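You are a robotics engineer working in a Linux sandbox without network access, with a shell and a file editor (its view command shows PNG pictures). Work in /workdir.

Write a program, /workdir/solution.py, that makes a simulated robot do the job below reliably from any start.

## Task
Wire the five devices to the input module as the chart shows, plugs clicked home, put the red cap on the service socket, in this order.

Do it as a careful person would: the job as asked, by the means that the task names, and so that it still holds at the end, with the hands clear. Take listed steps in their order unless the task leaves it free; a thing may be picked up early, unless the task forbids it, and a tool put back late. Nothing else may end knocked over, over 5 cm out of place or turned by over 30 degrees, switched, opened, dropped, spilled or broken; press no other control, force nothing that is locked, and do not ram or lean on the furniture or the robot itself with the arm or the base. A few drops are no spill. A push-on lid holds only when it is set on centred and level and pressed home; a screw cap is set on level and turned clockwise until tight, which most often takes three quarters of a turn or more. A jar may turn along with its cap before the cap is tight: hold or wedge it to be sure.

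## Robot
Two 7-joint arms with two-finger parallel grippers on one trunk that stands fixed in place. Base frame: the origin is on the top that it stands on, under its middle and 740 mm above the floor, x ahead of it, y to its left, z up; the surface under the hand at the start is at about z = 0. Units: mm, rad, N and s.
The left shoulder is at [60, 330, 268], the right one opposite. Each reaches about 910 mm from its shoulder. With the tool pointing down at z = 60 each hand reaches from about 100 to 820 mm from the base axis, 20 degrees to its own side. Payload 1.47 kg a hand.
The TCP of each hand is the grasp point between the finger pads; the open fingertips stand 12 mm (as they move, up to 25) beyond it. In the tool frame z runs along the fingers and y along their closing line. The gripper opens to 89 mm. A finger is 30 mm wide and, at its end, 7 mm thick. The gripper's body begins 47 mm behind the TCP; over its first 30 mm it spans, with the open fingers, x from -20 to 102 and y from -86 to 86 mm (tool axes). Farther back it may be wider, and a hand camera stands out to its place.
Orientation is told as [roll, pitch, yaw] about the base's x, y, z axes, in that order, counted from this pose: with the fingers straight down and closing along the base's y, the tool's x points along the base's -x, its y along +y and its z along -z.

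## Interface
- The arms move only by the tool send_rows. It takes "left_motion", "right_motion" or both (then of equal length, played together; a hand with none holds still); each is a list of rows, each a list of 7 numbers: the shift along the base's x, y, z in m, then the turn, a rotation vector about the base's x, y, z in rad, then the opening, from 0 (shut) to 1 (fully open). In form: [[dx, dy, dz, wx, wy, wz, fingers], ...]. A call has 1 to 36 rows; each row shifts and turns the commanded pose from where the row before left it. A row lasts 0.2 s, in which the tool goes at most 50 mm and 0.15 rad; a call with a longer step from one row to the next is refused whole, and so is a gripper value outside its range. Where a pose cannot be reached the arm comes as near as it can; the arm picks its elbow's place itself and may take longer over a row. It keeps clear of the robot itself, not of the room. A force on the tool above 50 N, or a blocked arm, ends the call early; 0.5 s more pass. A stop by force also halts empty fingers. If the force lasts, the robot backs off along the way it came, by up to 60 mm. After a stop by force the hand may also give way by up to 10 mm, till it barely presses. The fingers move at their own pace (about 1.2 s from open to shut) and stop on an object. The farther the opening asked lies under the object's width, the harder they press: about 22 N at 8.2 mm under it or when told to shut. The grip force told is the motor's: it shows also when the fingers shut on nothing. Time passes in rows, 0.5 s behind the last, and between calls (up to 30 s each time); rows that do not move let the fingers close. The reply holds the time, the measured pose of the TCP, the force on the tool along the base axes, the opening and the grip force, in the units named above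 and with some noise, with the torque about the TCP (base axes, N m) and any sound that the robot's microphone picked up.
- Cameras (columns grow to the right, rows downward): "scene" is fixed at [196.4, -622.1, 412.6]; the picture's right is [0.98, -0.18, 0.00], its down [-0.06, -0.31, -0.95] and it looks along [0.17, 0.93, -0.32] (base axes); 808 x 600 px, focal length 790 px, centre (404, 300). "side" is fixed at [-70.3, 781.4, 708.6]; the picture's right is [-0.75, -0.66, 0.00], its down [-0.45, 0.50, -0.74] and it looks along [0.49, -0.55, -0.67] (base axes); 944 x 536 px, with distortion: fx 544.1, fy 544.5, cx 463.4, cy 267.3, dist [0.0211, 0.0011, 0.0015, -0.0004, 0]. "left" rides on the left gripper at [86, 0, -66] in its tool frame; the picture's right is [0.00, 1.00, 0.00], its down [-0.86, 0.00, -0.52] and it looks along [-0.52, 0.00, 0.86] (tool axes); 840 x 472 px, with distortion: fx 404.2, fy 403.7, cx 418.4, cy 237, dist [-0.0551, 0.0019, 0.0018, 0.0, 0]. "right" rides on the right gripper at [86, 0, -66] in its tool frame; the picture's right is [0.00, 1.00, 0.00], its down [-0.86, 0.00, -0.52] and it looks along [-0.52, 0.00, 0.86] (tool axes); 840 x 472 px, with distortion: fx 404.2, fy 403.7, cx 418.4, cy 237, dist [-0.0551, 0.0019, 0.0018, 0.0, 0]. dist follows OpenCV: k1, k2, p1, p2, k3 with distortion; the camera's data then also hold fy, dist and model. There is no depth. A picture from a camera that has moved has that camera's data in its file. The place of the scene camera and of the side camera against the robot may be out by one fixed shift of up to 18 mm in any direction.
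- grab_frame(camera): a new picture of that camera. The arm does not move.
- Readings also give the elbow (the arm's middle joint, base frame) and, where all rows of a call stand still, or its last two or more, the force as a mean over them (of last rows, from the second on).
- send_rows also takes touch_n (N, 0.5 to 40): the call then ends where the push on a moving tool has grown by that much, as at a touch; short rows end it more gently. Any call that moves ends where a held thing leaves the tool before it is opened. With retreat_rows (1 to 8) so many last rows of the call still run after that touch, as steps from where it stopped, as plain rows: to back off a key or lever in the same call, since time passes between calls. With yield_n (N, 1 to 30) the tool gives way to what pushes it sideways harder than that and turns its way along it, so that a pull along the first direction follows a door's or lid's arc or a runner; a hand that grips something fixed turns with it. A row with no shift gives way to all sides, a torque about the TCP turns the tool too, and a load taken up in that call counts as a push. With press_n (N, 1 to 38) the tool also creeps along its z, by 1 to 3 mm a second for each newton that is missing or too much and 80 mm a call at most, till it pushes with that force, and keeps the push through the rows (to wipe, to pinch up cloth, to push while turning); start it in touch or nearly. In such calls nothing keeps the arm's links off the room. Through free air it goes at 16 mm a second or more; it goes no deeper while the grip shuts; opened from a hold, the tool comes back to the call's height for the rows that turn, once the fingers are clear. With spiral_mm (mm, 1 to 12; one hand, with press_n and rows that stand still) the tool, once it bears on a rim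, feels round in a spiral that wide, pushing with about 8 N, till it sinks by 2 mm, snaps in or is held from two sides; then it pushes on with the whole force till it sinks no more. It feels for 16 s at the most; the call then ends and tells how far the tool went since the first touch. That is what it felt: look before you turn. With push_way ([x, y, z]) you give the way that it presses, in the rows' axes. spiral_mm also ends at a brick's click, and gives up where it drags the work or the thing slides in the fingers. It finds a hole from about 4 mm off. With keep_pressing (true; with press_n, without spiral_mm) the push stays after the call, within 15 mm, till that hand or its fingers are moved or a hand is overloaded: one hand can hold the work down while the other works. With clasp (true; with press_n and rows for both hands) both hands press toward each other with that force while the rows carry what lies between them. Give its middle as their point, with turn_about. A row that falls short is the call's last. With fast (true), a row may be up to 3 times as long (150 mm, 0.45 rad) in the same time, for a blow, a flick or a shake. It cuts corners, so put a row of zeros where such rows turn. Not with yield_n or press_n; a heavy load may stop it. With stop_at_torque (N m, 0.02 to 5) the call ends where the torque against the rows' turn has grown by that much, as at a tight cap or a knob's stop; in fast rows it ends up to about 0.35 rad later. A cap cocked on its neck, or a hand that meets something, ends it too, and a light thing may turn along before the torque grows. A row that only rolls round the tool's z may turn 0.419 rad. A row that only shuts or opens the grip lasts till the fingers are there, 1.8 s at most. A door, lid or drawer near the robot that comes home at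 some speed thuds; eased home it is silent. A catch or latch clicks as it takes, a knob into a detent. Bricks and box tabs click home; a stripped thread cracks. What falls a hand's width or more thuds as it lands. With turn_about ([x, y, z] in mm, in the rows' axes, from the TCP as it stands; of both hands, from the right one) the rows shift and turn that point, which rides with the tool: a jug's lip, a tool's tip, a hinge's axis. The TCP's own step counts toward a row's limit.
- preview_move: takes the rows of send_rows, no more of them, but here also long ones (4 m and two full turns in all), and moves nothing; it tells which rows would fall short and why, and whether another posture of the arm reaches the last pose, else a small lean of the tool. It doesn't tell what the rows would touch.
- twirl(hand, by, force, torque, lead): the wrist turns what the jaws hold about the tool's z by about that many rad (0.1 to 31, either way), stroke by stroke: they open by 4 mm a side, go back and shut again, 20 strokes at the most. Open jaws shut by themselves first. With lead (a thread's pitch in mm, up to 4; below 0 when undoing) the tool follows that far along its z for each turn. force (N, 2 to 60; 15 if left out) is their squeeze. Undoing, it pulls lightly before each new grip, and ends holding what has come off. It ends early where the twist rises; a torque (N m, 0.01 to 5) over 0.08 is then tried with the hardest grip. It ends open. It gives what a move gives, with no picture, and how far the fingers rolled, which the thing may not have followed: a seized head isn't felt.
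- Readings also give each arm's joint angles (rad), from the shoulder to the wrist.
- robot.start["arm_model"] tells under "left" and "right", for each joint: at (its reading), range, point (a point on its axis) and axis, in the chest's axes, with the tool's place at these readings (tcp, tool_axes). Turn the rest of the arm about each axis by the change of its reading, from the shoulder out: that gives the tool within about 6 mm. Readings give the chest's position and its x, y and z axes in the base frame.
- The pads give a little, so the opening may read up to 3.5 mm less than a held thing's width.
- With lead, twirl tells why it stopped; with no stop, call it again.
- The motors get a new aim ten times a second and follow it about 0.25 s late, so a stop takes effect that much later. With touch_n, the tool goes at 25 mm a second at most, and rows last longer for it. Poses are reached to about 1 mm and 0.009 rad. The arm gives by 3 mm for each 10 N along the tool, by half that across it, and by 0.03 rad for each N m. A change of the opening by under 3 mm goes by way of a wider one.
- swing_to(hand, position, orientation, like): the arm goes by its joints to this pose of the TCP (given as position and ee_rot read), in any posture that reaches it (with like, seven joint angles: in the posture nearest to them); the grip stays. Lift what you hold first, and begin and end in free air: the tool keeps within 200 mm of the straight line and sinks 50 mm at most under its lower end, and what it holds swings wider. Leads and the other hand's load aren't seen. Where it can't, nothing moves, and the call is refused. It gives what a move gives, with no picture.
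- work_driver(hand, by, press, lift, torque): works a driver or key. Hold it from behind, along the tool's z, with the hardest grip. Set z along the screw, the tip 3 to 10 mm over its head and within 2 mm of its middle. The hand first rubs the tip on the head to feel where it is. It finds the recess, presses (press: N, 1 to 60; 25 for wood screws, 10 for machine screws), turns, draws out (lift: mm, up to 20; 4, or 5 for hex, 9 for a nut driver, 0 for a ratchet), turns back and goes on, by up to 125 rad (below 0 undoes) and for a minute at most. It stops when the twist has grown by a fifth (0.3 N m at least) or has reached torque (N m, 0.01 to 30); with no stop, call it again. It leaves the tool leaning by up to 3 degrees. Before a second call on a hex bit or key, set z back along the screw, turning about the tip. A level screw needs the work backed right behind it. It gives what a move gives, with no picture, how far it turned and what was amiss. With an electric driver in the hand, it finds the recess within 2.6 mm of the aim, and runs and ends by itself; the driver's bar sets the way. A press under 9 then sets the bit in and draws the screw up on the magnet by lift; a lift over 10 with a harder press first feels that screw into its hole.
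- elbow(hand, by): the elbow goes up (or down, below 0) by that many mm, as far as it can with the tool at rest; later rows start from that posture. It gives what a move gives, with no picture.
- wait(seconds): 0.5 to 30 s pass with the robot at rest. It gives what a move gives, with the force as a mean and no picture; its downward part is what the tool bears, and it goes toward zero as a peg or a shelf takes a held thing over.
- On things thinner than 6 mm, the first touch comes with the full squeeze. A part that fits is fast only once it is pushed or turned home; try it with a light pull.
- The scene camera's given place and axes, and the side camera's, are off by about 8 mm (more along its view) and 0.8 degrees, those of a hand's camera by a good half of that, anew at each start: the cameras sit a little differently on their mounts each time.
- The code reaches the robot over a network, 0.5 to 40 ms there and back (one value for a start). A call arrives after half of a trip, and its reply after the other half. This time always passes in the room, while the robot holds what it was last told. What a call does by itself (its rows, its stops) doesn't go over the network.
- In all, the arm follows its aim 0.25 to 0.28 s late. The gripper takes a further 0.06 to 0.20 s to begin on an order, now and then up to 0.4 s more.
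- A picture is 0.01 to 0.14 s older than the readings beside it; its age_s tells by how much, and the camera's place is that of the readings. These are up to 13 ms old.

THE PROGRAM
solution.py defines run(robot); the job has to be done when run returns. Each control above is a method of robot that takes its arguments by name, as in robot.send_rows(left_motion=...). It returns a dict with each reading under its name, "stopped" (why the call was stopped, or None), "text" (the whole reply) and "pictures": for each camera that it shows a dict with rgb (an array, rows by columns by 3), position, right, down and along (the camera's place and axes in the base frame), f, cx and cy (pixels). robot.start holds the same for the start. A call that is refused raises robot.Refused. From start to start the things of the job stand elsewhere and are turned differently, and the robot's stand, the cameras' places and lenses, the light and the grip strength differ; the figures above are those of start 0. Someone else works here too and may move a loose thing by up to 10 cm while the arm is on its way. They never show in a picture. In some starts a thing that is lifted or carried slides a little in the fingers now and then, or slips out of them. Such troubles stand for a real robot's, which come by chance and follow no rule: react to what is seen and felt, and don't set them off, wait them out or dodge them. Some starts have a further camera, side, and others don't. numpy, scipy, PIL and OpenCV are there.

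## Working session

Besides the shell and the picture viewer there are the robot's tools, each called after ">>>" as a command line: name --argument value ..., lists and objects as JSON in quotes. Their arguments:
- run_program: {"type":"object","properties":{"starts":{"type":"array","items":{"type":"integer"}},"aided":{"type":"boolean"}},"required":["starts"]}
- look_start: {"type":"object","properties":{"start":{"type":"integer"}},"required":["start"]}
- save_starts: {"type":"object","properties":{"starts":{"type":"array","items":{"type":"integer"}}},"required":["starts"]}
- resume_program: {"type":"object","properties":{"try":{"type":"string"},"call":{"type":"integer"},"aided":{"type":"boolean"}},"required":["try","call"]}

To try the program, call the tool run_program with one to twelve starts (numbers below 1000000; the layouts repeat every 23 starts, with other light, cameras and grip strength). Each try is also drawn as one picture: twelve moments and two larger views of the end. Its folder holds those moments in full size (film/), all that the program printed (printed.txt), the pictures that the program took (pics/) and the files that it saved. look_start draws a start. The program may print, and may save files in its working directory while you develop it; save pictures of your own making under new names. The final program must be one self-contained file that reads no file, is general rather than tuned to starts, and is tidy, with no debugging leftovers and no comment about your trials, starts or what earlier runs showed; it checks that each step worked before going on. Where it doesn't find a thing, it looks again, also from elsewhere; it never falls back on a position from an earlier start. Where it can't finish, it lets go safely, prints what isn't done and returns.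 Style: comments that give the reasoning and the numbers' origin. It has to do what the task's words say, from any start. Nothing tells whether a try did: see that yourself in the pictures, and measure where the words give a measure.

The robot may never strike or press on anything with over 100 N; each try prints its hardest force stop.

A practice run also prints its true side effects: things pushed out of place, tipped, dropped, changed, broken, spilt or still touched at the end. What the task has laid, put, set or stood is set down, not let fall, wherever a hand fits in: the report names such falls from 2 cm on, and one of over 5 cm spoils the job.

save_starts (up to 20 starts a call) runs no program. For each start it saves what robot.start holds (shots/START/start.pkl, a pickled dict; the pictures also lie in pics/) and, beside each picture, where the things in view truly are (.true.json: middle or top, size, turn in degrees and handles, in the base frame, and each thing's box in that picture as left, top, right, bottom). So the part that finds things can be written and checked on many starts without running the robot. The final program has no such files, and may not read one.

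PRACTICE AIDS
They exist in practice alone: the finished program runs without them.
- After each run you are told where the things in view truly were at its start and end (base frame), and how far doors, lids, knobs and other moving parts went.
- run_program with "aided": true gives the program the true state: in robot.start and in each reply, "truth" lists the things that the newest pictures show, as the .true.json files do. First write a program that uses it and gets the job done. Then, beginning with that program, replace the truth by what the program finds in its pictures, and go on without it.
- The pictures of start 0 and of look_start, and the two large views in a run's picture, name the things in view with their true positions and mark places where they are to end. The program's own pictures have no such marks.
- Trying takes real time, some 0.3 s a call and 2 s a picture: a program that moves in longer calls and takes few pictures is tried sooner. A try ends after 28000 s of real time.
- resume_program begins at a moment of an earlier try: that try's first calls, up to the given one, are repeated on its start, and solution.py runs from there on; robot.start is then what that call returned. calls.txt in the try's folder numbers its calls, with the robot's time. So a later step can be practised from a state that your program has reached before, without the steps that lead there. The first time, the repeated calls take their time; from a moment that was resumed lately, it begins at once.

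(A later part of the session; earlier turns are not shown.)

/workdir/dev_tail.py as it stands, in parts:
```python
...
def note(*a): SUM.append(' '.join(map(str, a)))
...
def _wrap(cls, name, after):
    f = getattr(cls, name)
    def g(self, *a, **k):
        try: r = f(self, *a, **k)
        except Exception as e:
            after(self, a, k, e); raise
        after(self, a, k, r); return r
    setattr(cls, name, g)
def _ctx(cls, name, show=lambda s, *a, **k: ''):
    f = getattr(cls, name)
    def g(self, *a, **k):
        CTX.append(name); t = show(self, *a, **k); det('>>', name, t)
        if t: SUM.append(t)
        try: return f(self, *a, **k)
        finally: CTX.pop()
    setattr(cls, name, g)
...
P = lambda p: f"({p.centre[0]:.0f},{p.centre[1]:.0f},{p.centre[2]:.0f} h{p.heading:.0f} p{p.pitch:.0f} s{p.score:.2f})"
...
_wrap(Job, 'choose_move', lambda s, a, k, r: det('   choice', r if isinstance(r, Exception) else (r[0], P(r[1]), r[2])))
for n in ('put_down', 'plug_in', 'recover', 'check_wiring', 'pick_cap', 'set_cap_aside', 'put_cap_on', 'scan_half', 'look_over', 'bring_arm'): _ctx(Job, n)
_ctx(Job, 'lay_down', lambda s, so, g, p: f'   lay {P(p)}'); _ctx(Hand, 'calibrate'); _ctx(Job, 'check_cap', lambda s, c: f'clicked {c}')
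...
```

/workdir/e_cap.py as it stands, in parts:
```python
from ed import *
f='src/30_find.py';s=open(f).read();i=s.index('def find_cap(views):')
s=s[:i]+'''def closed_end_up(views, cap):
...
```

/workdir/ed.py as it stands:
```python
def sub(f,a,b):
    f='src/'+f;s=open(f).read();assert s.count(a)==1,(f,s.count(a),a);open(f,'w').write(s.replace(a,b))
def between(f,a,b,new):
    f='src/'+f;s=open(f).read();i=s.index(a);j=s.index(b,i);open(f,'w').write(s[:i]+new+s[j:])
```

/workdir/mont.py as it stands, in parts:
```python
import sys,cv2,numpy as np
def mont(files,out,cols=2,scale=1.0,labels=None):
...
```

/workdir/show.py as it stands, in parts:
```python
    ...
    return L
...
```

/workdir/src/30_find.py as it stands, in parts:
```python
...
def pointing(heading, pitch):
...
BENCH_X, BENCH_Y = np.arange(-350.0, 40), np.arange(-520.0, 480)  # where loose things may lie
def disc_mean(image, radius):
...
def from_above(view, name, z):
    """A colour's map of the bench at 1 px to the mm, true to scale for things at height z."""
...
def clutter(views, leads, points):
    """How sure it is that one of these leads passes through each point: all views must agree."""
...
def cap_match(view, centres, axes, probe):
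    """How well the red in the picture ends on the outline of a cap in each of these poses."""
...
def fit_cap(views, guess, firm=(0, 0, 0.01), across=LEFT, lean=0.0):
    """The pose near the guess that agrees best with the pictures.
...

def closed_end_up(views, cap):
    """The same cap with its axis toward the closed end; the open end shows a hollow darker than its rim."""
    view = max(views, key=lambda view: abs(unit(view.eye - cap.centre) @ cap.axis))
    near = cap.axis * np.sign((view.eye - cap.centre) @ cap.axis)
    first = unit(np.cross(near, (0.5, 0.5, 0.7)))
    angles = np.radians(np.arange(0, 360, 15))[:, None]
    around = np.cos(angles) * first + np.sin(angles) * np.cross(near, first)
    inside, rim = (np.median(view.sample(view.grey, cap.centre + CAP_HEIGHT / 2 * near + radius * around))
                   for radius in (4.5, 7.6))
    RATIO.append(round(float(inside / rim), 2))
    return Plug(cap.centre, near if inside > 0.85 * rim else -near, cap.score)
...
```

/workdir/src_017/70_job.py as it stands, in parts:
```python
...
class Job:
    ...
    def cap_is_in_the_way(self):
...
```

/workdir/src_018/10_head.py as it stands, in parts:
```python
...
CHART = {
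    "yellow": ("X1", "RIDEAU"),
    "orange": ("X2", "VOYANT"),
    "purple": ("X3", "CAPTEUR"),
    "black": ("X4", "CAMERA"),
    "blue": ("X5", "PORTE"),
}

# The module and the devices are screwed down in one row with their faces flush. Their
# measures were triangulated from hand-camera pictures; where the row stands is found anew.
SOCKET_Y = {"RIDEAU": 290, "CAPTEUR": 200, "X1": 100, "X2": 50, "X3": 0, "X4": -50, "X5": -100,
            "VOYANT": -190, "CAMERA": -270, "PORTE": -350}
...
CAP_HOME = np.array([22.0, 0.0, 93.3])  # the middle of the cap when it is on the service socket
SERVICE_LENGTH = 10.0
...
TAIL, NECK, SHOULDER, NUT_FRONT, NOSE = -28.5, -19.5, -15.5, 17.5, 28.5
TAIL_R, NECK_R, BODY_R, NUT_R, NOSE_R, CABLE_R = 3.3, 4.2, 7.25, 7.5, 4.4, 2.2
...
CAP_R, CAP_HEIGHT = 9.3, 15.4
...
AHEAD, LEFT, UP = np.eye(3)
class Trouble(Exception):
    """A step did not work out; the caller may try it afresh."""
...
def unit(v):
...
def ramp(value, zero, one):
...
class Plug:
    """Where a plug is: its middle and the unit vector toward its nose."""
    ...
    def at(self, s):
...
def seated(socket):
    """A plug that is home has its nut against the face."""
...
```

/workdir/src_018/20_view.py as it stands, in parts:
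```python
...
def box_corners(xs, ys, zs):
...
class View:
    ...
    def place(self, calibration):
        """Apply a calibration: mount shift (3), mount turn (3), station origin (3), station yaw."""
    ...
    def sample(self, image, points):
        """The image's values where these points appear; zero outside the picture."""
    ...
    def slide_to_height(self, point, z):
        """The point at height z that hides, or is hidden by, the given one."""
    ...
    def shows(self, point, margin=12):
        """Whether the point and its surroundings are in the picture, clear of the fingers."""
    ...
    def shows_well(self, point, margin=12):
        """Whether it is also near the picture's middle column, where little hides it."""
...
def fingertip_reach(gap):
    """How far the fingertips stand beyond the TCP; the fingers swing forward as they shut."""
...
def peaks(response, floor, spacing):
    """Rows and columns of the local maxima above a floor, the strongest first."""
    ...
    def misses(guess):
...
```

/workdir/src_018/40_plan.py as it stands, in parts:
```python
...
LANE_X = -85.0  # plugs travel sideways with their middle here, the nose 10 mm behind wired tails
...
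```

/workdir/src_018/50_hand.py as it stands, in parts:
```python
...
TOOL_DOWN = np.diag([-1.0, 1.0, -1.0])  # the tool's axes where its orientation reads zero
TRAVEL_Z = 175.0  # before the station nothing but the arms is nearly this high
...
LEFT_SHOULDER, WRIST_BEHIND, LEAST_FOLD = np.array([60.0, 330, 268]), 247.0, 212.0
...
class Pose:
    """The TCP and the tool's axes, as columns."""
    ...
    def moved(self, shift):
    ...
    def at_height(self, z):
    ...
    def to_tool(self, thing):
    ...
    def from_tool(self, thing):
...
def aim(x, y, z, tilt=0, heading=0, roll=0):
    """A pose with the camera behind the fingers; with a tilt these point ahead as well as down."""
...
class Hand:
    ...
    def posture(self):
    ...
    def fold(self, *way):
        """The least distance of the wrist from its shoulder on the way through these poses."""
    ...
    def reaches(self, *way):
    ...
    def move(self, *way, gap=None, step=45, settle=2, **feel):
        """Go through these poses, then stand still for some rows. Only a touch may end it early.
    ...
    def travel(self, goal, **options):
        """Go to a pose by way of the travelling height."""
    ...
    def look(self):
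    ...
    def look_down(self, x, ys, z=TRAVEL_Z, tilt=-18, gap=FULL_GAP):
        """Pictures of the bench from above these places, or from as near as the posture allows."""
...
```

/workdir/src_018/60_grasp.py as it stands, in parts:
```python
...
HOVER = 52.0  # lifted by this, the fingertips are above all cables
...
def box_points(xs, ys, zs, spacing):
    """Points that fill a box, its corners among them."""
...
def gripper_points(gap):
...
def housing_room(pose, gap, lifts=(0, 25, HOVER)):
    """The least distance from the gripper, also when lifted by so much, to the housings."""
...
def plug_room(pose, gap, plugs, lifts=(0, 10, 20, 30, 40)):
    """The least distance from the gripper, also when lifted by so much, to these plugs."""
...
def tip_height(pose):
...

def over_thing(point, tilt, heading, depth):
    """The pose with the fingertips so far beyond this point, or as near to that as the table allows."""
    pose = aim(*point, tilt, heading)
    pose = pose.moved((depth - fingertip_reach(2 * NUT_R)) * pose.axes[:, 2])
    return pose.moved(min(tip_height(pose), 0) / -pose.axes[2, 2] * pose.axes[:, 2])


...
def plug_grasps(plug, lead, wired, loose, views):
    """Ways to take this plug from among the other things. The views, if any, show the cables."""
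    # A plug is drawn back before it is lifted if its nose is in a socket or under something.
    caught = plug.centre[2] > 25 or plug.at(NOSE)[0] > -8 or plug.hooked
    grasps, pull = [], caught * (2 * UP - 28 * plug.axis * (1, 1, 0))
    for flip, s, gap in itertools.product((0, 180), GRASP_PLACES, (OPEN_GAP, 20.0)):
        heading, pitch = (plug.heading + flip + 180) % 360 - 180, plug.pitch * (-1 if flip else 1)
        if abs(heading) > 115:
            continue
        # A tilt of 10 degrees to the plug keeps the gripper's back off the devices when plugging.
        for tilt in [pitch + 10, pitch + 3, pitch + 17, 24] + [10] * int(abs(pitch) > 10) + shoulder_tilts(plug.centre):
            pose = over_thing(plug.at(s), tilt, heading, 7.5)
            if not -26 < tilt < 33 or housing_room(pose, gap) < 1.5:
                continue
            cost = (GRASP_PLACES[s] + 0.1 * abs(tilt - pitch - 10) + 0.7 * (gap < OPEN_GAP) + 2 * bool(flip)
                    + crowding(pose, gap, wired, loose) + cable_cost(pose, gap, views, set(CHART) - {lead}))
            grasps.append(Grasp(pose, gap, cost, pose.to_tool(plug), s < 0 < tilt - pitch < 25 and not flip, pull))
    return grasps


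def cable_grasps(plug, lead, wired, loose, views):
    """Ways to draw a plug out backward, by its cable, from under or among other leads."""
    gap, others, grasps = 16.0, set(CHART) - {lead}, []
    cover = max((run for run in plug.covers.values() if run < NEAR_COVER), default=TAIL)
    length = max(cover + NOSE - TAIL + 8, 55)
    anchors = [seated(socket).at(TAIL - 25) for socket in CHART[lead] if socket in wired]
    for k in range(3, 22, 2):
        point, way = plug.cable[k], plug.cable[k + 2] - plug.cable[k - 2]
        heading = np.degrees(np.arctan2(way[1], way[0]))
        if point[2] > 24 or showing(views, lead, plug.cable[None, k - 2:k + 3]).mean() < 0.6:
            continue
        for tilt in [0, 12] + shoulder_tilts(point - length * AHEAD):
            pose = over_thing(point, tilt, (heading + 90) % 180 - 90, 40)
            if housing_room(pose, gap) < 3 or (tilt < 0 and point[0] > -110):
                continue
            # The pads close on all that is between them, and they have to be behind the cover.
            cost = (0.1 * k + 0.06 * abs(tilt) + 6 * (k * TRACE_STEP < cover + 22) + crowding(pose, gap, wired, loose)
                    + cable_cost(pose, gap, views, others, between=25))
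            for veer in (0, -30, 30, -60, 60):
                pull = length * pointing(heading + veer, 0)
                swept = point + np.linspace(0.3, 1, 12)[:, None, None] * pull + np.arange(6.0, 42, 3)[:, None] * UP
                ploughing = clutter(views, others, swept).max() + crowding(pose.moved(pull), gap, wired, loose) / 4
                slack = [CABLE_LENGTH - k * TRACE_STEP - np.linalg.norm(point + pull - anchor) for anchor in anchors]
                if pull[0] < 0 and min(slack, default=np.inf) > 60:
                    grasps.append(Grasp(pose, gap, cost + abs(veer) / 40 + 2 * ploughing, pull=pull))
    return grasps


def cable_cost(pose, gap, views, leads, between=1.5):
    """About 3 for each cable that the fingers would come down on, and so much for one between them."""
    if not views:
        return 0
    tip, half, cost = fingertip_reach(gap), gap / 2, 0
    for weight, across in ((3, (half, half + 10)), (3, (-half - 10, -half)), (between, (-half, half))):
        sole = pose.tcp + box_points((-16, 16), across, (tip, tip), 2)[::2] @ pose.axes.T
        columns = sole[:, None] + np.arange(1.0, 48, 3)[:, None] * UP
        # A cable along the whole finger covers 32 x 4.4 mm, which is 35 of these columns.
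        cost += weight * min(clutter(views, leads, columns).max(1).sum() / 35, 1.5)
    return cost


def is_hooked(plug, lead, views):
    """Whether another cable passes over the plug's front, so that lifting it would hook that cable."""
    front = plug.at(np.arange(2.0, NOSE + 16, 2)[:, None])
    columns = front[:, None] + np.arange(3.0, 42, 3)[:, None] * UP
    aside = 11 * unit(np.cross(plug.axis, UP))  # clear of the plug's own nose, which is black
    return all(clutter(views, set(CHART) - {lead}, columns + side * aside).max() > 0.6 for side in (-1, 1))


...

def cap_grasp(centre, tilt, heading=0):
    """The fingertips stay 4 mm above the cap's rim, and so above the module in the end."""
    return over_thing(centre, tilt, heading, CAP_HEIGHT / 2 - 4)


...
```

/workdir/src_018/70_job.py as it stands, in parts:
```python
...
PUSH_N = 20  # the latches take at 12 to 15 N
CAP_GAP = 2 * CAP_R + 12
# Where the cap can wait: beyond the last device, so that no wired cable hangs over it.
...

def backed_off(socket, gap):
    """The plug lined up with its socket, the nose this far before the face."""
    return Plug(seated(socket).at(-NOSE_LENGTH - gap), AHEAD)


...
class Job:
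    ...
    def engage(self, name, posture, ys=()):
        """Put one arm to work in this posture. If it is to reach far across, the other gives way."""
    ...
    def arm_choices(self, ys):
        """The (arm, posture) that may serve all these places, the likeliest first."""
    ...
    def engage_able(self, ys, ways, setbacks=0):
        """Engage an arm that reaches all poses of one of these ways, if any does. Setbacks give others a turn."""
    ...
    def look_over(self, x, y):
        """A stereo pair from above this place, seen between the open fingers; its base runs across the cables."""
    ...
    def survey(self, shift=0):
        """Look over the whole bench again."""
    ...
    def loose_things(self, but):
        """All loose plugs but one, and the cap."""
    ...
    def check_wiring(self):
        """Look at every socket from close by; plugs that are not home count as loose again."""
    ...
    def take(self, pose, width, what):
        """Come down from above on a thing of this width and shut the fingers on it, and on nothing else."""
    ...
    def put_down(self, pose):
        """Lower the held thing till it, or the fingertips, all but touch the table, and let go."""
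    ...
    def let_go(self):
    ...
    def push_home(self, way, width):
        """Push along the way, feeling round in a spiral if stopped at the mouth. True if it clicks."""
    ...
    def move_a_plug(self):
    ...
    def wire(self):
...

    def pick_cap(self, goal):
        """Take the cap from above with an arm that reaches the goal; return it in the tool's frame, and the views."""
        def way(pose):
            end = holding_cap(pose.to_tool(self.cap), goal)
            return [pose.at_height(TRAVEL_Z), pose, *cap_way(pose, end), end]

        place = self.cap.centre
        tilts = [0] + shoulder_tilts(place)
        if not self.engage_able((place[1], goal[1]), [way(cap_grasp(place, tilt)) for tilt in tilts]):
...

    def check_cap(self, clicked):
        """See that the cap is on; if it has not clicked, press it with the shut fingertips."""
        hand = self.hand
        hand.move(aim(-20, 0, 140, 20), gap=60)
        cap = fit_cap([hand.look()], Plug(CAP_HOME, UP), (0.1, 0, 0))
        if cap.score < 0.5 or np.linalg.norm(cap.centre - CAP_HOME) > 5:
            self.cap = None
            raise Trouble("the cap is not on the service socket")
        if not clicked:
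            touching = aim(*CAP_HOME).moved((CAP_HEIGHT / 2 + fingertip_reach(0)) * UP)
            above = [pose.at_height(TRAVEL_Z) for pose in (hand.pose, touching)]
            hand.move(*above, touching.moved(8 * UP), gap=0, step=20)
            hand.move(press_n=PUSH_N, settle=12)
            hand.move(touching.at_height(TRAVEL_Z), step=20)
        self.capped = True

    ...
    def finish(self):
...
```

```bash
cd /workdir && cat > e_cap2.py <<'E'
from ed import *
f='src/30_find.py';s=open(f).read();i=s.index('def closed_end_up(views, cap):')
s=s[:i]+'''def on_its_side(cap):
    return abs(cap.pitch) < 45


def tell_ends(views, cap):
    """The same cap with its axis toward the closed end."""
    view = max(views, key=lambda view: abs(unit(view.eye - cap.centre) @ cap.axis) * view.shows(cap.centre))
    near = cap.axis * np.sign((view.eye - cap.centre) @ cap.axis)
    first = unit(np.cross(near, (0.5, 0.5, 0.7)))
    angles = np.radians(np.arange(0, 360, 15))[:, None]
    around = np.cos(angles) * first + np.sin(angles) * np.cross(near, first)
    inside, rim = (np.median(view.sample(view.grey, cap.centre + CAP_HEIGHT / 2 * near + radius * around))
                   for radius in (4.5, 7.6))
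    # The closed end is evenly lit, while the hollow has 0.5 to 0.8 of its rim's brightness.
    return Plug(cap.centre, near if inside > 0.87 * rim else -near, cap.score)


def find_cap(views):
    """The cap on the bench, or None: a red spot with no more red around it, unlike the tray."""
    best = None
    for view in views:
        red = from_above(view, "red", CAP_HEIGHT / 2)
        for row, column in peaks(disc_mean(red, 9) - disc_mean(red, 26), 0.45, 15)[:4]:
            spot = np.array([BENCH_X[row], BENCH_Y[column], CAP_HEIGHT / 2])
            seeing = [other for other in views if other.shows_well(spot)] or [view]
            firm = (0, 0, 0.01 if len(seeing) > 1 else 0.05)
            caps = [fit_cap(seeing, Plug(spot, UP), firm)]
            if 0.35 < caps[0].score < 0.85:  # a middling match: it may lie on its side
                caps += [fit_cap(seeing, Plug(view.slide_to_height(spot, CAP_R), pointing(heading, 0)), firm, UP, 12)
                         for heading in range(0, 180, 45)]
            cap = max(caps, key=lambda cap: cap.score + 0.03 * cap.axis[2])
            if cap.score > (best.score if best else 0.55):
                best = tell_ends(seeing, cap)
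    return best
'''
open(f,'w').write(s)

sub('60_grasp.py','''def over_thing(point, tilt, heading, depth):
    """The pose with the fingertips so far beyond this point, or as near to that as the table allows."""
    pose = aim(*point, tilt, heading)
    pose = pose.moved((depth - fingertip_reach(2 * NUT_R)) * pose.axes[:, 2])
    return pose.moved(min(tip_height(pose), 0) / -pose.axes[2, 2] * pose.axes[:, 2])
''','''def over_thing(point, tilt, heading, depth, floor=0):
    """The pose with the fingertips so far beyond this point, or as near to that as they stay above the floor."""
    pose = aim(*point, tilt, heading)
    pose = pose.moved((depth - fingertip_reach(2 * NUT_R)) * pose.axes[:, 2])
    return pose.moved(min(tip_height(pose) - floor, 0) / -pose.axes[2, 2] * pose.axes[:, 2])
''')
f='src/60_grasp.py';s=open(f).read();i=s.index('def cap_grasp(centre')
s=s[:i]+'''# ---------------------------------------------------------------- ways to move the cap

CAP_GAP = 2 * CAP_R + 12
# A tilted hand reaches past a housing or near its own shoulder, and turns a fallen cap. Beyond
# 32 degrees its camera would come down on the table.
CAP_TILTS = (0, 12, -12, 25, -25, 32, -35, -45)
# Where the cap can wait: beyond the last device, so that no wired cable hangs over it.
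CAP_SPOTS = box_corners((-20, -50, -80, -110), SOCKET_Y["PORTE"] - np.array([75, 95, 115]), (CAP_HEIGHT / 2,))


def cap_grasp(cap, tilt, heading=0):
    """The pads across the cap. Their tips stay 5 mm high: above cables here, above the module in the end.

    A tilted pad comes low at one corner only, so that side takes the cap; for one on its side, lower still.
    """
    low_side = np.sign(tilt) * aim(0, 0, 0, tilt, heading).axes[:, 0]
    return over_thing(cap.centre - 5 * low_side, tilt, heading, 20, 1.5 if tilt and on_its_side(cap) else 5)


def cap_grasps(cap):
    if on_its_side(cap):
        options = [(tilt, cap.heading + flip) for tilt in CAP_TILTS for flip in (-180, 0, 180)]
    else:
        options = [(tilt, heading) for tilt in CAP_TILTS if abs(tilt) < 30 for heading in range(-90, 91, 15)]
    return [cap_grasp(cap, tilt, heading) for tilt, heading in options if abs(heading) < 115]


def holding_cap(grip, centre):
    """The pose that brings the cap, held at grip in the tool's frame, upright to this place."""
    axes = Rotation.align_vectors([UP], [TOOL_DOWN @ grip.axis])[0].as_matrix() @ TOOL_DOWN
    return Pose(centre - axes @ grip.centre, axes)


def resting_cap(grip, spot, axes):
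    """The pose with these axes in which the held cap just touches the table at this spot."""
    rise = np.clip((axes @ grip.axis)[2], -1, 1)
    height = CAP_R * np.sqrt(1 - rise ** 2) + CAP_HEIGHT / 2 * abs(rise)
    return Pose(np.array([*spot[:2], height]) - axes @ grip.centre, axes)


def leaning_cost(axis, spot):
    """The cost of letting the cap go with this axis. Leaning by up to 35 degrees, it comes to stand."""
    lean = np.degrees(np.arccos(np.clip(axis[2], -1, 1)))
    # A cap left on its side is best left where the hand has room to lean over its closed end.
    return (np.interp(lean, (0, 20, 35, 45, 90, 125, 140), (0, 1, 4, 16, 13, 16, 40))
            + 0.03 * (lean > 40) * (spot[0] + 65) * axis[0])


def cap_way(start, end):
    """Poses that take the cap along the lane, just above the cables, to 25 mm over its place."""
    low = 85.0
    first, last = (max(low, pose.tcp[2] + 25) for pose in (start, end))
    lane = lambda pose, z: aim(LANE_X, pose.tcp[1], z)
    return [start.at_height(first), lane(start, first), lane(start, low), lane(end, low), lane(end, last),
            end.at_height(last), end.moved(25 * UP)]
'''
open(f,'w').write(s)

between('70_job.py','CAP_GAP = 2 * CAP_R + 12','\n\ndef backed_off','')
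between('70_job.py','    def pick_cap(self, goal):','    def check_cap(self, clicked):','''    def cap_cost(self, pose, views):
        """The risk to other things of open fingers in this pose, round the cap or where it is to stand."""
        if housing_room(pose, CAP_GAP) < 4:
            return np.inf
        plugs = self.loose_things(self.cap) + [seated(socket) for socket in self.wired]
        points = pose.tcp + gripper_points(CAP_GAP) @ pose.axes.T
        low = points[(points[:, 2] < 50) & (np.linalg.norm(points[:, :2] - self.cap.centre[:2], axis=1) > 25)]
        tray = clutter(views, ["red"], low[None]).sum() if views and len(low) else 0
        return (cable_cost(pose, CAP_GAP, views, CHART, between=1.5 if tip_height(pose) > 4 else 15)
                + 20 * ramp(plug_room(pose, CAP_GAP, plugs), 6, 0) + min(3 * tray, 20)
                + 2 * (1 + pose.axes[0, 0]))

    def ways_home(self, views):
        """Ways from above the cap to the service socket, the best first. They need an upright cap and hand."""
        poses = [pose for pose in cap_grasps(self.cap) if (pose.axes[:, 2] @ self.cap.axis) < -0.99 < -self.cap.axis[2] + 0.0]
        return []

''')
E
echo
```

```text
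(no output)
```

```bash
cd /workdir && python3 - <<'E'
s=open('e_cap2.py').read()
i=s.index("between('70_job.py','    def pick_cap(self, goal):'")
s=s[:i]+'''between('70_job.py','    def pick_cap(self, goal):','    def check_cap(self, clicked):',\'\'\'    def cap_is_in_the_way(self):
        """Whether wired cables will come to hang over the cap."""
        return self.cap is not None and self.cap.centre[1] > SOCKET_Y["PORTE"] - 45

    def look_at_cap(self):
        """Find the cap anew from above where it was; return the pictures."""
        place = self.cap.centre
        views = self.look_over(*place[:2])
        self.cap = cap = find_cap(views)
        if cap is None or np.linalg.norm(cap.centre[:2] - place[:2]) > 60:
            raise Trouble("the cap is no longer where it was")
        if on_its_side(cap):  # its ends show only in a slant view
            views += self.hand.look_down(-130, [cap.centre[1] - 150 * cap.axis[1] * np.sign(cap.axis[0])], tilt=0)
            self.cap = tell_ends(views, cap)
        return views

    def cap_cost(self, pose, views, between):
        """The risk to other things of open fingers in this pose; so much for a cable between them."""
        if housing_room(pose, CAP_GAP) < 4:
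            return np.inf
        plugs = self.loose_things(self.cap) + [seated(socket) for socket in self.wired]
        points = pose.tcp + gripper_points(CAP_GAP) @ pose.axes.T
        low = points[(points[:, 2] < 50) & (np.linalg.norm(points[:, :2] - self.cap.centre[:2], axis=1) > 25)]
        in_tray = clutter(views, ["red"], low[None]).sum() if views and len(low) else 0
        repeats = sum(ramp(np.abs(pose.axes - miss.axes).max(), 0.7, 0) for miss in self.misses
                      if np.linalg.norm(pose.tcp - miss.tcp) < 15)
        awkward = 1 + pose.axes[0, 0] + np.linalg.norm(pose.axes[:2, 2])
        return (cable_cost(pose, CAP_GAP, views, CHART, between) + 20 * ramp(plug_room(pose, CAP_GAP, plugs), 6, 0)
                + min(3 * in_tray, 20) + 4 * repeats + 2 * awkward)

    def cap_rests(self, views):
        """(cost, spot, tool axes) of the ways to set the cap down; near and untried spots cost least."""
        rests = []
        for spot, tilt in itertools.product(CAP_SPOTS, CAP_TILTS):
            pose = cap_grasp(Plug(spot, UP), tilt)
            if self.hands["right"].fold(pose) > LEAST_FOLD + 5:
                tried = sum(np.array_equal(spot, other) for other in self.cap_spots)
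                cost = self.cap_cost(pose, views, 15) + 0.04 * (CAP_SPOTS[0, 1] - spot[1]) + 3 * tried
                rests.append((cost, spot, pose.axes))
        return rests

    def cap_ways(self, views, rests=None):
        """Poses from above the cap to one of these rests, or else home: one way for each grasp, the best first."""
        options = []
        for pose in cap_grasps(self.cap):
            grip = pose.to_tool(self.cap)
            if rests:
                cost, spot, axes = best_rest(grip, rests)
                end = resting_cap(grip, spot, axes)
            elif grip.axis[2] < -0.99:  # only an upright hand puts an upright cap on
                cost, end = 0, holding_cap(grip, CAP_HOME)
            else:
                continue
            cost += self.cap_cost(pose, views, 1.5 if tip_height(pose) > 4 else 15)
            options.append((cost, [pose.at_height(TRAVEL_Z), pose, *cap_way(pose, end), end]))
        return [way for cost, way in sorted(options, key=lambda option: option[0]) if cost < np.inf]

    def move_cap(self, home=False):
        """Put the cap on if asked to and that can be done; else bring it, as upright as may be, to a better spot."""
        for shift in (0, 40, -40):
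            if self.cap is None:
                self.survey(shift)
        if self.cap is None:
            raise Trouble("the cap is nowhere to be seen")
        y = self.cap.centre[1]
        if not (home and self.engage_able((y, CAP_HOME[1]), self.cap_ways([]))
                or self.engage_able((y, CAP_SPOTS[0, 1]), self.cap_ways([], self.cap_rests([])))):
            self.engage(*self.arm_choices((y,))[0], (y,))
        hand, views = self.hand, self.look_at_cap()
        rests = self.cap_rests(views)
        way_home = home and next((way for way in self.cap_ways(views) if hand.reaches(*way)), None)
        way = way_home or next((way for way in self.cap_ways(views, rests) if hand.reaches(*way)), None)
        if not way:
            raise Trouble("the cap is out of reach")
        grip = self.pick_cap(way[1], views)
        self.cap = None
        if way_home and self.put_cap_on(grip):
            return
        _, spot, axes = best_rest(grip, rests)
        pose = resting_cap(grip, spot, axes)
        hand.move(*cap_way(hand.pose, pose), step=25, settle=0)
        self.put_down(pose)
        left = pose.from_tool(grip)
        self.cap = Plug(spot, UP if left.pitch > 50 else pointing(left.heading, 0))
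        self.cap_spots.append(spot)
        if way_home:
            raise Trouble("the cap does not go on")

    def pick_cap(self, pose, views):
        """Take hold of the cap after a last look, as it may have been moved; return it in the tool's frame."""
        hand = self.hand
        hand.travel(pose.moved(HOVER * UP), gap=CAP_GAP)
        view = hand.look()
        now = fit_cap([view, *views], self.cap)
        if cap_match(view, now.centre[None], now.axis[None], 1.5)[0] < 0.4:
            raise Trouble("the cap is no longer where it was")
        self.take(pose.moved((now.centre - self.cap.centre) * (1, 1, 0)), 2 * CAP_R, "the cap")
        return hand.between_pads(now)

    def put_cap_on(self, grip):
        """Carry the held cap to the service socket and push it home. False if it is still in the hand."""
        hand = self.hand
        hand.move(*cap_way(hand.pose, holding_cap(grip, CAP_HOME)), step=30)
        for _ in range(3):
            # Between the pads a thing slides downward rather than sideways.
            held = fit_cap([hand.look()], hand.pose.from_tool(grip), (0.02, 0, 0.004), hand.pose.axes[:, 1], lean=6)
            grip = hand.pose.to_tool(held)
            # If a plug has popped out on the way, the wiring comes first again.
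            if held.score < 0.5 or held.pitch < 70 or hand.pops:
                break
            home = holding_cap(grip, CAP_HOME)
            hand.move(home.moved((SERVICE_LENGTH + 5) * UP), step=8)
            clicked = self.push_home(-UP, 2 * CAP_R)
            # The cap may also slide up between the pads before its latch takes.
            if clicked or hand.pose.tcp[2] < home.tcp[2] + 2:
                self.let_go()
                self.check_cap(clicked)
                return True
            hand.move(hand.pose.moved(12 * UP), home.moved(25 * UP), step=8)
        return False

\'\'\')
sub('60_grasp.py',\'\'\'def leaning_cost(axis, spot):
    """The cost of letting the cap go with this axis. Leaning by up to 35 degrees, it comes to stand."""
    lean = np.degrees(np.arccos(np.clip(axis[2], -1, 1)))
    # A cap left on its side is best left where the hand has room to lean over its closed end.
    return (np.interp(lean, (0, 20, 35, 45, 90, 125, 140), (0, 1, 4, 16, 13, 16, 40))
            + 0.03 * (lean > 40) * (spot[0] + 65) * axis[0])
\'\'\',\'\'\'def best_rest(grip, rests):
    """The best of these (cost, spot, tool axes) for the held cap. Leaning by up to 35 degrees, it comes to stand."""
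    options = []
    for cost, spot, axes in rests:
        axis = axes @ grip.axis
        lean = np.degrees(np.arccos(np.clip(axis[2], -1, 1)))
        cost += np.interp(lean, (0, 20, 35, 45, 90, 125, 140), (0, 1, 4, 16, 13, 16, 40))
        # A cap on its side is best left where the hand has room to lean over its closed end.
        options.append((cost + 0.03 * (lean > 40) * (spot[0] - CAP_SPOTS[:, 0].mean()) * axis[0], spot, axes))
    return min(options, key=lambda option: option[0])
\'\'\')
sub('70_job.py',"""            self.cap = None
            raise Trouble("the cap is not on""","""            raise Trouble("the cap is not on""")
sub('70_job.py',"""        grip = hand.pose.to_tool(now)
        return Plug(grip.centre * (1, 0, 1), unit(grip.axis * (1, 0, 1)))  # the pads have lined it up
""","""        return hand.between_pads(now)
""")
sub('50_hand.py',"""    def own_side(self, y):""","""    def between_pads(self, thing):
        \\"\\"\\"A thing that the fingers have just shut on, in the tool's frame; the pads have lined it up.\\"\\"\\"
        grip = self.pose.to_tool(thing)
        return Plug(grip.centre * (1, 0, 1), unit(grip.axis * (1, 0, 1)))

    def own_side(self, y):""")
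sub('70_job.py',"self.misses.append(pose.tcp)","self.misses.append(pose)")
sub('70_job.py',"grasp.pose.tcp - miss) < 10","grasp.pose.tcp - miss.tcp) < 10")
sub('70_job.py',"self.misses = []  # where a grasp came to nothing","self.misses = []  # poses in which a grasp came to nothing")
sub('70_job.py',"""        self.cap = None
        self.capped = False
""","""        self.cap = None
        self.cap_spots = []  # where it has been set down
        self.capped = False
""")
between('70_job.py','    def wire(self):','    # ------------------------------------------------------------ the cap','')
between('70_job.py','    def persist(self','        """Repeat a step',\'\'\'    def heard_pops(self):
        return any(hand.pops for hand in self.hands.values())

    def is_wired(self):
        return len(self.wired) == len(SOCKET_Y)

    def advance(self):
        """Take the next step of the job: all plugs first, then the cap."""
        if self.heard_pops():
            self.check_wiring()
        elif not self.is_wired():
            self.move_a_plug()
            if self.is_wired():
                self.check_wiring()
        else:
            self.move_cap(home=True)

    def persist(self, step, done, setbacks):
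\'\'\')
sub('70_job.py','for _ in range(40):','for _ in range(60):')
between('70_job.py','        self.persist(self.set_cap_aside','\\n    def finish',\'\'\'        self.persist(self.move_cap, lambda: not self.cap_is_in_the_way(), 3)
        self.persist(self.advance, lambda: self.capped and self.is_wired() and not self.heard_pops(), 20)
\'\'\')
sub('70_job.py','for height, step in ((17, 8), (0, 3)):','for height, step in ((17, 8), (0, 2)):')
sub('70_job.py','worth -= 2.5 + 2 * self.stagings[socket]','worth += 3 * self.setbacks[socket] - 2.5 - 2 * self.stagings[socket]')
'''
open('e_cap2.py','w').write(s)
E
python3 e_cap2.py && sed -i "s/'pick_cap', 'set_cap_aside', 'put_cap_on', 'scan_half'/'put_cap_on', 'scan_half'/" dev_tail.py && cat >> dev_tail.py <<'E'
_ang = lambda p: f"t{np.degrees(np.arcsin(-p.axes[2, 0])):.0f} h{np.degrees(np.arctan2(-p.axes[1, 0], -p.axes[0, 0])):.0f}"
_ctx(Job, 'pick_cap', lambda s, p, v: f"{s.hand.reply['clock']:.0f}s #{len(LOG)} {s.hand.name[0]}{s.hand.posture[0]} cap {P(s.cap)} {_ang(p)} cost {s.cap_cost(p, v, 1.5):.1f}")
_wrap(Job, 'move_cap', lambda s, a, k, r: s.cap and note('   cap left', P(s.cap), _ang(s.hand.pose)))
_ctx(Job, 'look_at_cap')
E
./build.sh && python3 chk.py; sed -n '/def move_cap/,/def pick_cap/p' src/70_job.py | head -5; grep -n "CAP_GAP\|^LEAD_OF" src/*.py | head
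```

```text
undefined set()
unused set()
attr? set()
long [] 1850
    def move_cap(self, home=False):
        """Put the cap on if asked to and that can be done; else bring it, as upright as may be, to a better spot."""
        for shift in (0, 40, -40):
            if self.cap is None:
                self.survey(shift)
src/60_grasp.py:205:CAP_GAP = 2 * CAP_R + 12
src/70_job.py:3:LEAD_OF = {socket: lead for lead, pair in CHART.items() for socket in pair}
src/70_job.py:431:        if housing_room(pose, CAP_GAP) < 4:
src/70_job.py:434:        points = pose.tcp + gripper_points(CAP_GAP) @ pose.axes.T
src/70_job.py:440:        return (cable_cost(pose, CAP_GAP, views, CHART, between) + 20 * ramp(plug_room(pose, CAP_GAP, plugs), 6, 0)
src/70_job.py:504:        hand.travel(pose.moved(HOVER * UP), gap=CAP_GAP)
```

```bash
cd /workdir && python3 - <<'E'
from ed import *
sub('70_job.py','LEAD_OF = {socket: lead for lead, pair in CHART.items() for socket in pair}\n','')
sub('10_head.py','''    "blue": ("X5", "PORTE"),
}
''','''    "blue": ("X5", "PORTE"),
}
LEAD_OF = {socket: lead for lead, pair in CHART.items() for socket in pair}
''')
between('60_grasp.py','def cable_cost(','\n\ndef is_hooked','''def cable_cost(pose, gap, views, lead, wired, between=1.5):
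    """About 3 for each other lead that the fingers would come down on, and so much for one between them."""
    if not views:
        return 0
    others = set(CHART) - {lead}
    # A cable that is bent down near its socket pries the plug loose, so it counts over again.
    tender = others & {LEAD_OF[socket] for socket in wired if np.linalg.norm(seated(socket).at(TAIL) - pose.tcp) < 110}
    tip, half, cost = fingertip_reach(gap), gap / 2, 0
    for weight, across in ((3, (half, half + 10)), (3, (-half - 10, -half)), (between, (-half, half))):
        sole = pose.tcp + box_points((-16, 16), across, (tip, tip), 2)[::2] @ pose.axes.T
        columns = sole[:, None] + np.arange(1.0, 48, 3)[:, None] * UP
        for leads in filter(None, (others, tender)):
            # A cable along the whole finger covers 32 x 4.4 mm, which is 35 of these columns.
            cost += weight * min(clutter(views, leads, columns).max(1).sum() / 35, 1.5)
    return cost
''')
sub('60_grasp.py','cable_cost(pose, gap, views, set(CHART) - {lead}))','cable_cost(pose, gap, views, lead, wired))')
sub('60_grasp.py','cable_cost(pose, gap, views, others, between=25))','cable_cost(pose, gap, views, lead, wired, between=25))')
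sub('70_job.py','''        return (cable_cost(pose, CAP_GAP, views, CHART, between) + 20 * ramp(plug_room(pose, CAP_GAP, plugs), 6, 0)
                + min(3 * in_tray, 20) + 4 * repeats + 2 * awkward)''','''        return (cable_cost(pose, CAP_GAP, views, None, self.wired, between) + min(3 * in_tray, 20)
                + 20 * ramp(plug_room(pose, CAP_GAP, plugs), 6, 0) + 4 * repeats + 2 * awkward)''')
E
cat > exp5.py <<'E'


def _run(robot):
    job = Job(robot)
    job.persist(job.get_bearings, lambda: any(job.loose.values()), 3)
    job.persist(job.move_cap, lambda: not job.cap_is_in_the_way(), 3)
    job.persist(lambda: job.move_cap(True), lambda: job.capped or len(job.cap_spots) > 4, 4)
    job.finish()
E
./build.sh && python3 chk.py && cat exp5.py >> solution.py
```

```text
undefined set()
unused set()
attr? set()
long [] 1854
```

>>> run_program --starts '[9,6,18]' --aided true

```text
start 9: the program ran to its end; ended at 156 s after 101 calls; force stops 0; side effects: none; picture: runs/019_start9/film.png
truly, at the start (base frame, mm): yellow lead middle [255.0, 398.0, 3.0]; yellow plug middle [376.0, 431.0, 8.0], turned -95.0 degrees; yellow plug middle [367.0, 343.0, 8.0], turned -95.0 degrees; orange lead middle [265.0, 79.0, 3.0]; orange plug middle [381.0, 125.0, 8.0], turned -89.0 degrees; orange plug middle [382.0, 37.0, 8.0], turned -89.0 degrees; purple lead middle [219.0, 241.0, 3.0]; purple plug middle [339.0, 275.0, 8.0], turned -95.0 degrees; purple plug middle [331.0, 188.0, 8.0], turned -95.0 degrees; black lead middle [183.0, -41.0, 3.0]; black plug middle [304.0, -10.0, 8.0], turned -96.0 degrees; black plug middle [294.0, -97.0, 8.0], turned -96.0 degrees; blue lead middle [262.0, -255.0, 3.0]; blue plug middle [379.0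, -208.0, 8.0], turned -91.0 degrees; blue plug middle [377.0, -298.0, 8.0], turned -84.0 degrees; service socket middle [452.0, 100.0, 90.0], turned -90.0 degrees
truly, at the end (base frame, mm): yellow lead middle [255.0, 398.0, 3.0]; yellow plug middle [376.0, 431.0, 8.0], turned -95.0 degrees; yellow plug middle [367.0, 343.0, 8.0], turned -95.0 degrees; orange lead middle [265.0, 79.0, 3.0]; orange plug middle [381.0, 125.0, 8.0], turned -89.0 degrees; orange plug middle [382.0, 37.0, 8.0], turned -89.0 degrees; purple lead middle [219.0, 241.0, 3.0]; purple plug middle [339.0, 275.0, 8.0], turned -95.0 degrees; purple plug middle [331.0, 188.0, 8.0], turned -95.0 degrees; black lead middle [183.0, -41.0, 3.0]; black plug middle [304.0, -10.0, 8.0], turned -96.0 degrees; black plug middle [294.0, -97.0, 8.0], turned -96.0 degrees; blue lead middle [261.0, -259.0, 3.0]; blue plug middle [377.0, -210.0, 8.0], turned -85.0 degrees; blue plug middle [377.0, -298.0, 8.0], turned -84.0 degrees; service socket middle [452.0, 100.0, 90.0], turned -90.0 degrees
Not done: the yellow plug in RIDEAU, the purple plug in CAPTEUR, the yellow plug in X1, the orange plug in X2,
cpu 39 MB 311 min 5

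start 6: the program ran to its end; ended at 94 s after 64 calls; force stops 0; side effects: none; picture: runs/019_start6/film.png
truly, at the start (base frame, mm): yellow lead middle [238.0, 323.0, 3.0]; yellow plug middle [323.0, 415.0, 8.0], turned -64.0 degrees; yellow plug middle [362.0, 336.0, 8.0], turned -64.0 degrees; orange lead middle [219.0, 79.0, 4.0]; orange plug middle [343.0, 110.0, 8.0], turned -93.0 degrees; orange plug middle [327.0, 24.0, 8.0], turned -96.0 degrees; purple lead middle [257.0, 131.0, 3.0]; purple plug middle [378.0, 162.0, 8.0], turned -96.0 degrees; purple plug middle [369.0, 75.0, 8.0], turned -96.0 degrees; black lead middle [225.0, -88.0, 3.0]; black plug middle [338.0, -35.0, 8.0], turned -86.0 degrees; black plug middle [345.0, -122.0, 8.0], turned -86.0 degrees; blue lead middle [256.0, -295.0, 3.0]; blue plug middle [338.0, -200.0, 8.0], turned -61.0 degrees; blue plug middle [380.0, -277.0, 8.0], turned -61.0 degrees; service socket middle [452.0, 100.0, 90.0], turned -90.0 degrees
truly, at the end (base frame, mm): yellow lead middle [238.0, 323.0, 3.0]; yellow plug middle [323.0, 415.0, 8.0], turned -64.0 degrees; yellow plug middle [362.0, 336.0, 8.0], turned -64.0 degrees; orange lead middle [219.0, 79.0, 4.0]; orange plug middle [343.0, 110.0, 8.0], turned -93.0 degrees; orange plug middle [327.0, 24.0, 8.0], turned -96.0 degrees; purple lead middle [257.0, 131.0, 3.0]; purple plug middle [378.0, 162.0, 8.0], turned -96.0 degrees; purple plug middle [369.0, 75.0, 8.0], turned -96.0 degrees; black lead middle [225.0, -88.0, 3.0]; black plug middle [338.0, -35.0, 8.0], turned -86.0 degrees; black plug middle [345.0, -122.0, 8.0], turned -86.0 degrees; blue lead middle [257.0, -294.0, 3.0]; blue plug middle [338.0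, -200.0, 8.0], turned -61.0 degrees; blue plug middle [382.0, -276.0, 8.0], turned -61.0 degrees; service socket middle [452.0, 100.0, 90.0], turned -90.0 degrees
Not done: the yellow plug in RIDEAU, the purple plug in CAPTEUR, the yellow plug in X1, the orange plug in X2,
cpu 24 MB 312 min 3

start 18: the program ran to its end; ended at 141 s after 85 calls; force stops 0; side effects: none; picture: runs/019_start18/film.png
truly, at the start (base frame, mm): yellow lead middle [166.0, 164.0, 3.0]; yellow plug middle [241.0, 264.0, 8.0], turned -58.0 degrees; yellow plug middle [288.0, 189.0, 8.0], turned -58.0 degrees; orange lead middle [212.0, -48.0, 3.0]; orange plug middle [319.0, 17.0, 8.0], turned -79.0 degrees; orange plug middle [335.0, -70.0, 8.0], turned -79.0 degrees; purple lead middle [182.0, 6.0, 4.0]; purple plug middle [296.0, 58.0, 8.0], turned -87.0 degrees; purple plug middle [301.0, -29.0, 8.0], turned -86.0 degrees; black lead middle [211.0, -148.0, 3.0]; black plug middle [331.0, -114.0, 8.0], turned -95.0 degrees; black plug middle [323.0, -202.0, 8.0], turned -95.0 degrees; blue lead middle [261.0, -312.0, 3.0]; blue plug middle [373.0, -257.0, 8.0], turned -84.0 degrees; blue plug middle [382.0, -344.0, 8.0], turned -84.0 degrees; service socket middle [452.0, 0.0, 90.0], turned -90.0 degrees
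truly, at the end (base frame, mm): yellow lead middle [166.0, 164.0, 3.0]; yellow plug middle [241.0, 264.0, 8.0], turned -58.0 degrees; yellow plug middle [288.0, 189.0, 8.0], turned -58.0 degrees; orange lead middle [212.0, -48.0, 3.0]; orange plug middle [319.0, 17.0, 8.0], turned -79.0 degrees; orange plug middle [335.0, -70.0, 8.0], turned -79.0 degrees; purple lead middle [182.0, 6.0, 4.0]; purple plug middle [296.0, 58.0, 8.0], turned -87.0 degrees; purple plug middle [301.0, -29.0, 8.0], turned -86.0 degrees; black lead middle [211.0, -148.0, 3.0]; black plug middle [331.0, -114.0, 8.0], turned -95.0 degrees; black plug middle [323.0, -202.0, 8.0], turned -95.0 degrees; blue lead middle [261.0, -312.0, 3.0]; blue plug middle [373.0, -257.0, 8.0], turned -84.0 degrees; blue plug middle [382.0, -344.0, 8.0], turned -84.0 degrees; service socket middle [452.0, 0.0, 90.0], turned -90.0 degrees
Not done: the yellow plug in RIDEAU, the purple plug in CAPTEUR, the yellow plug in X1, the orange plug in X2,
cpu 36 MB 311 min 4
```

```bash
cd /workdir && for s in 9 6 18; do cat runs/019_start$s/sum.txt | cut -c1-150; echo; done; python3 show.py 019_start9 15-40 5 0.35
```

```text
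stock 10 [] (-120,-324,8 h0 p90 s0.63)
69s #18 ri cap (-119,-324,7 h-11 p0 s0.85) t-0 h-11 cost 3.5
   cap left (-20,-445,8 h0 p0 s0.00) t0 h0
97s #22 ri cap (-18,-446,7 h0 p0 s0.87) t-45 h0 cost 2.1
   cap left (-20,-465,8 h0 p90 s0.00) t12 h0
123s #25 ri cap (-25,-466,8 h0 p90 s0.80) t-0 h-0 cost 0.4
clicked True
Not done: the yellow plug in RIDEAU, the purple plug in CAPTEUR, the yellow plug in X1, the orange plug in X2, the purple plug in X3, the black plug i

stock 10 [] (-148,-421,8 h0 p90 s0.92)
62s #17 ri cap (-148,-420,9 h0 p90 s0.93) t-0 h-45 cost 4.0
clicked True
Not done: the yellow plug in RIDEAU, the purple plug in CAPTEUR, the yellow plug in X1, the orange plug in X2, the purple plug in X3, the black plug i

stock 10 [('ora', 17, {'pur': 162}), ('bla', -113, {'ora': 116})] (5,-406,8 h0 p90 s0.93)
77s #18 ro cap (5,-406,8 h0 p90 s0.98) t12 h45 cost 2.1
   cap left (-20,-425,8 h0 p90 s0.00) t0 h-0
110s #21 ri cap (-22,-427,8 h0 p90 s0.95) t-0 h-0 cost 0.2
clicked True
Not done: the yellow plug in RIDEAU, the purple plug in CAPTEUR, the yellow plug in X1, the orange plug in X2, the purple plug in X3, the black plug i
```

View /workdir/v/a.png

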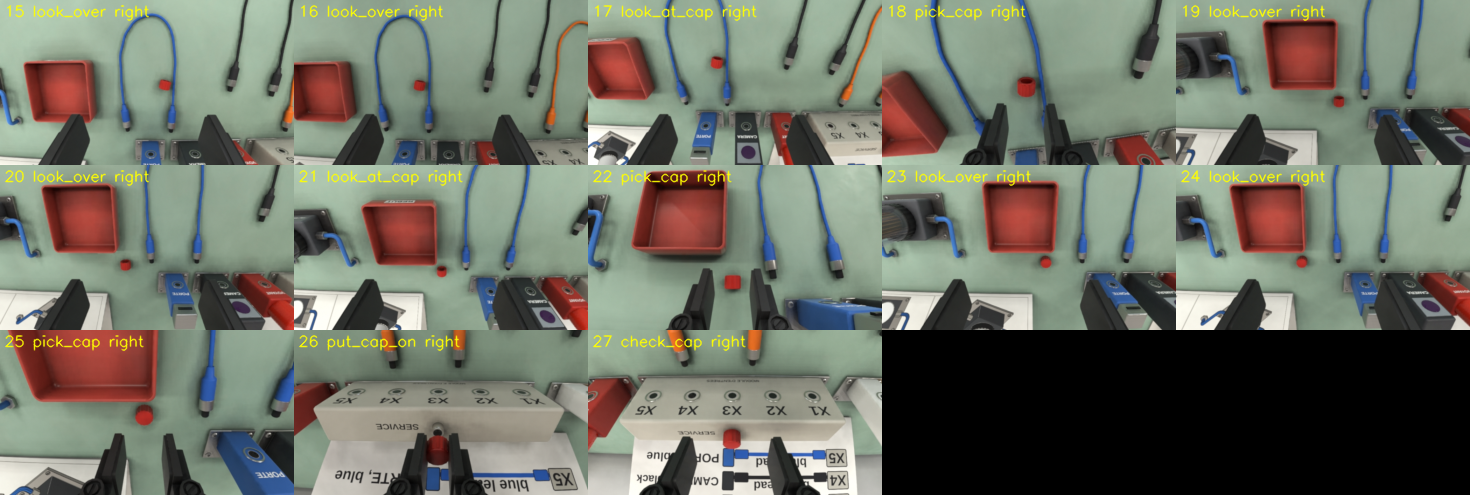

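```bash
cd /workdir && python3 - <<'E'
from mont import mont
import glob
mont(['shots/9/pics/000_scene.png','shots/6/pics/000_scene.png','shots/18/pics/000_scene.png','shots/13/pics/000_scene.png','shots/13/pics/000_side.png','shots/22/pics/000_side.png'],'v/a.png',3,.62)
E
ls runs/019_start9/film | head -20
```

```text
00_0s.png
01_12s.png
02_25s.png
03_36s.png
04_66s.png
05_78s.png
06_84s.png
07_97s.png
08_109s.png
09_122s.png
10_142s.png
11_156s.png
```

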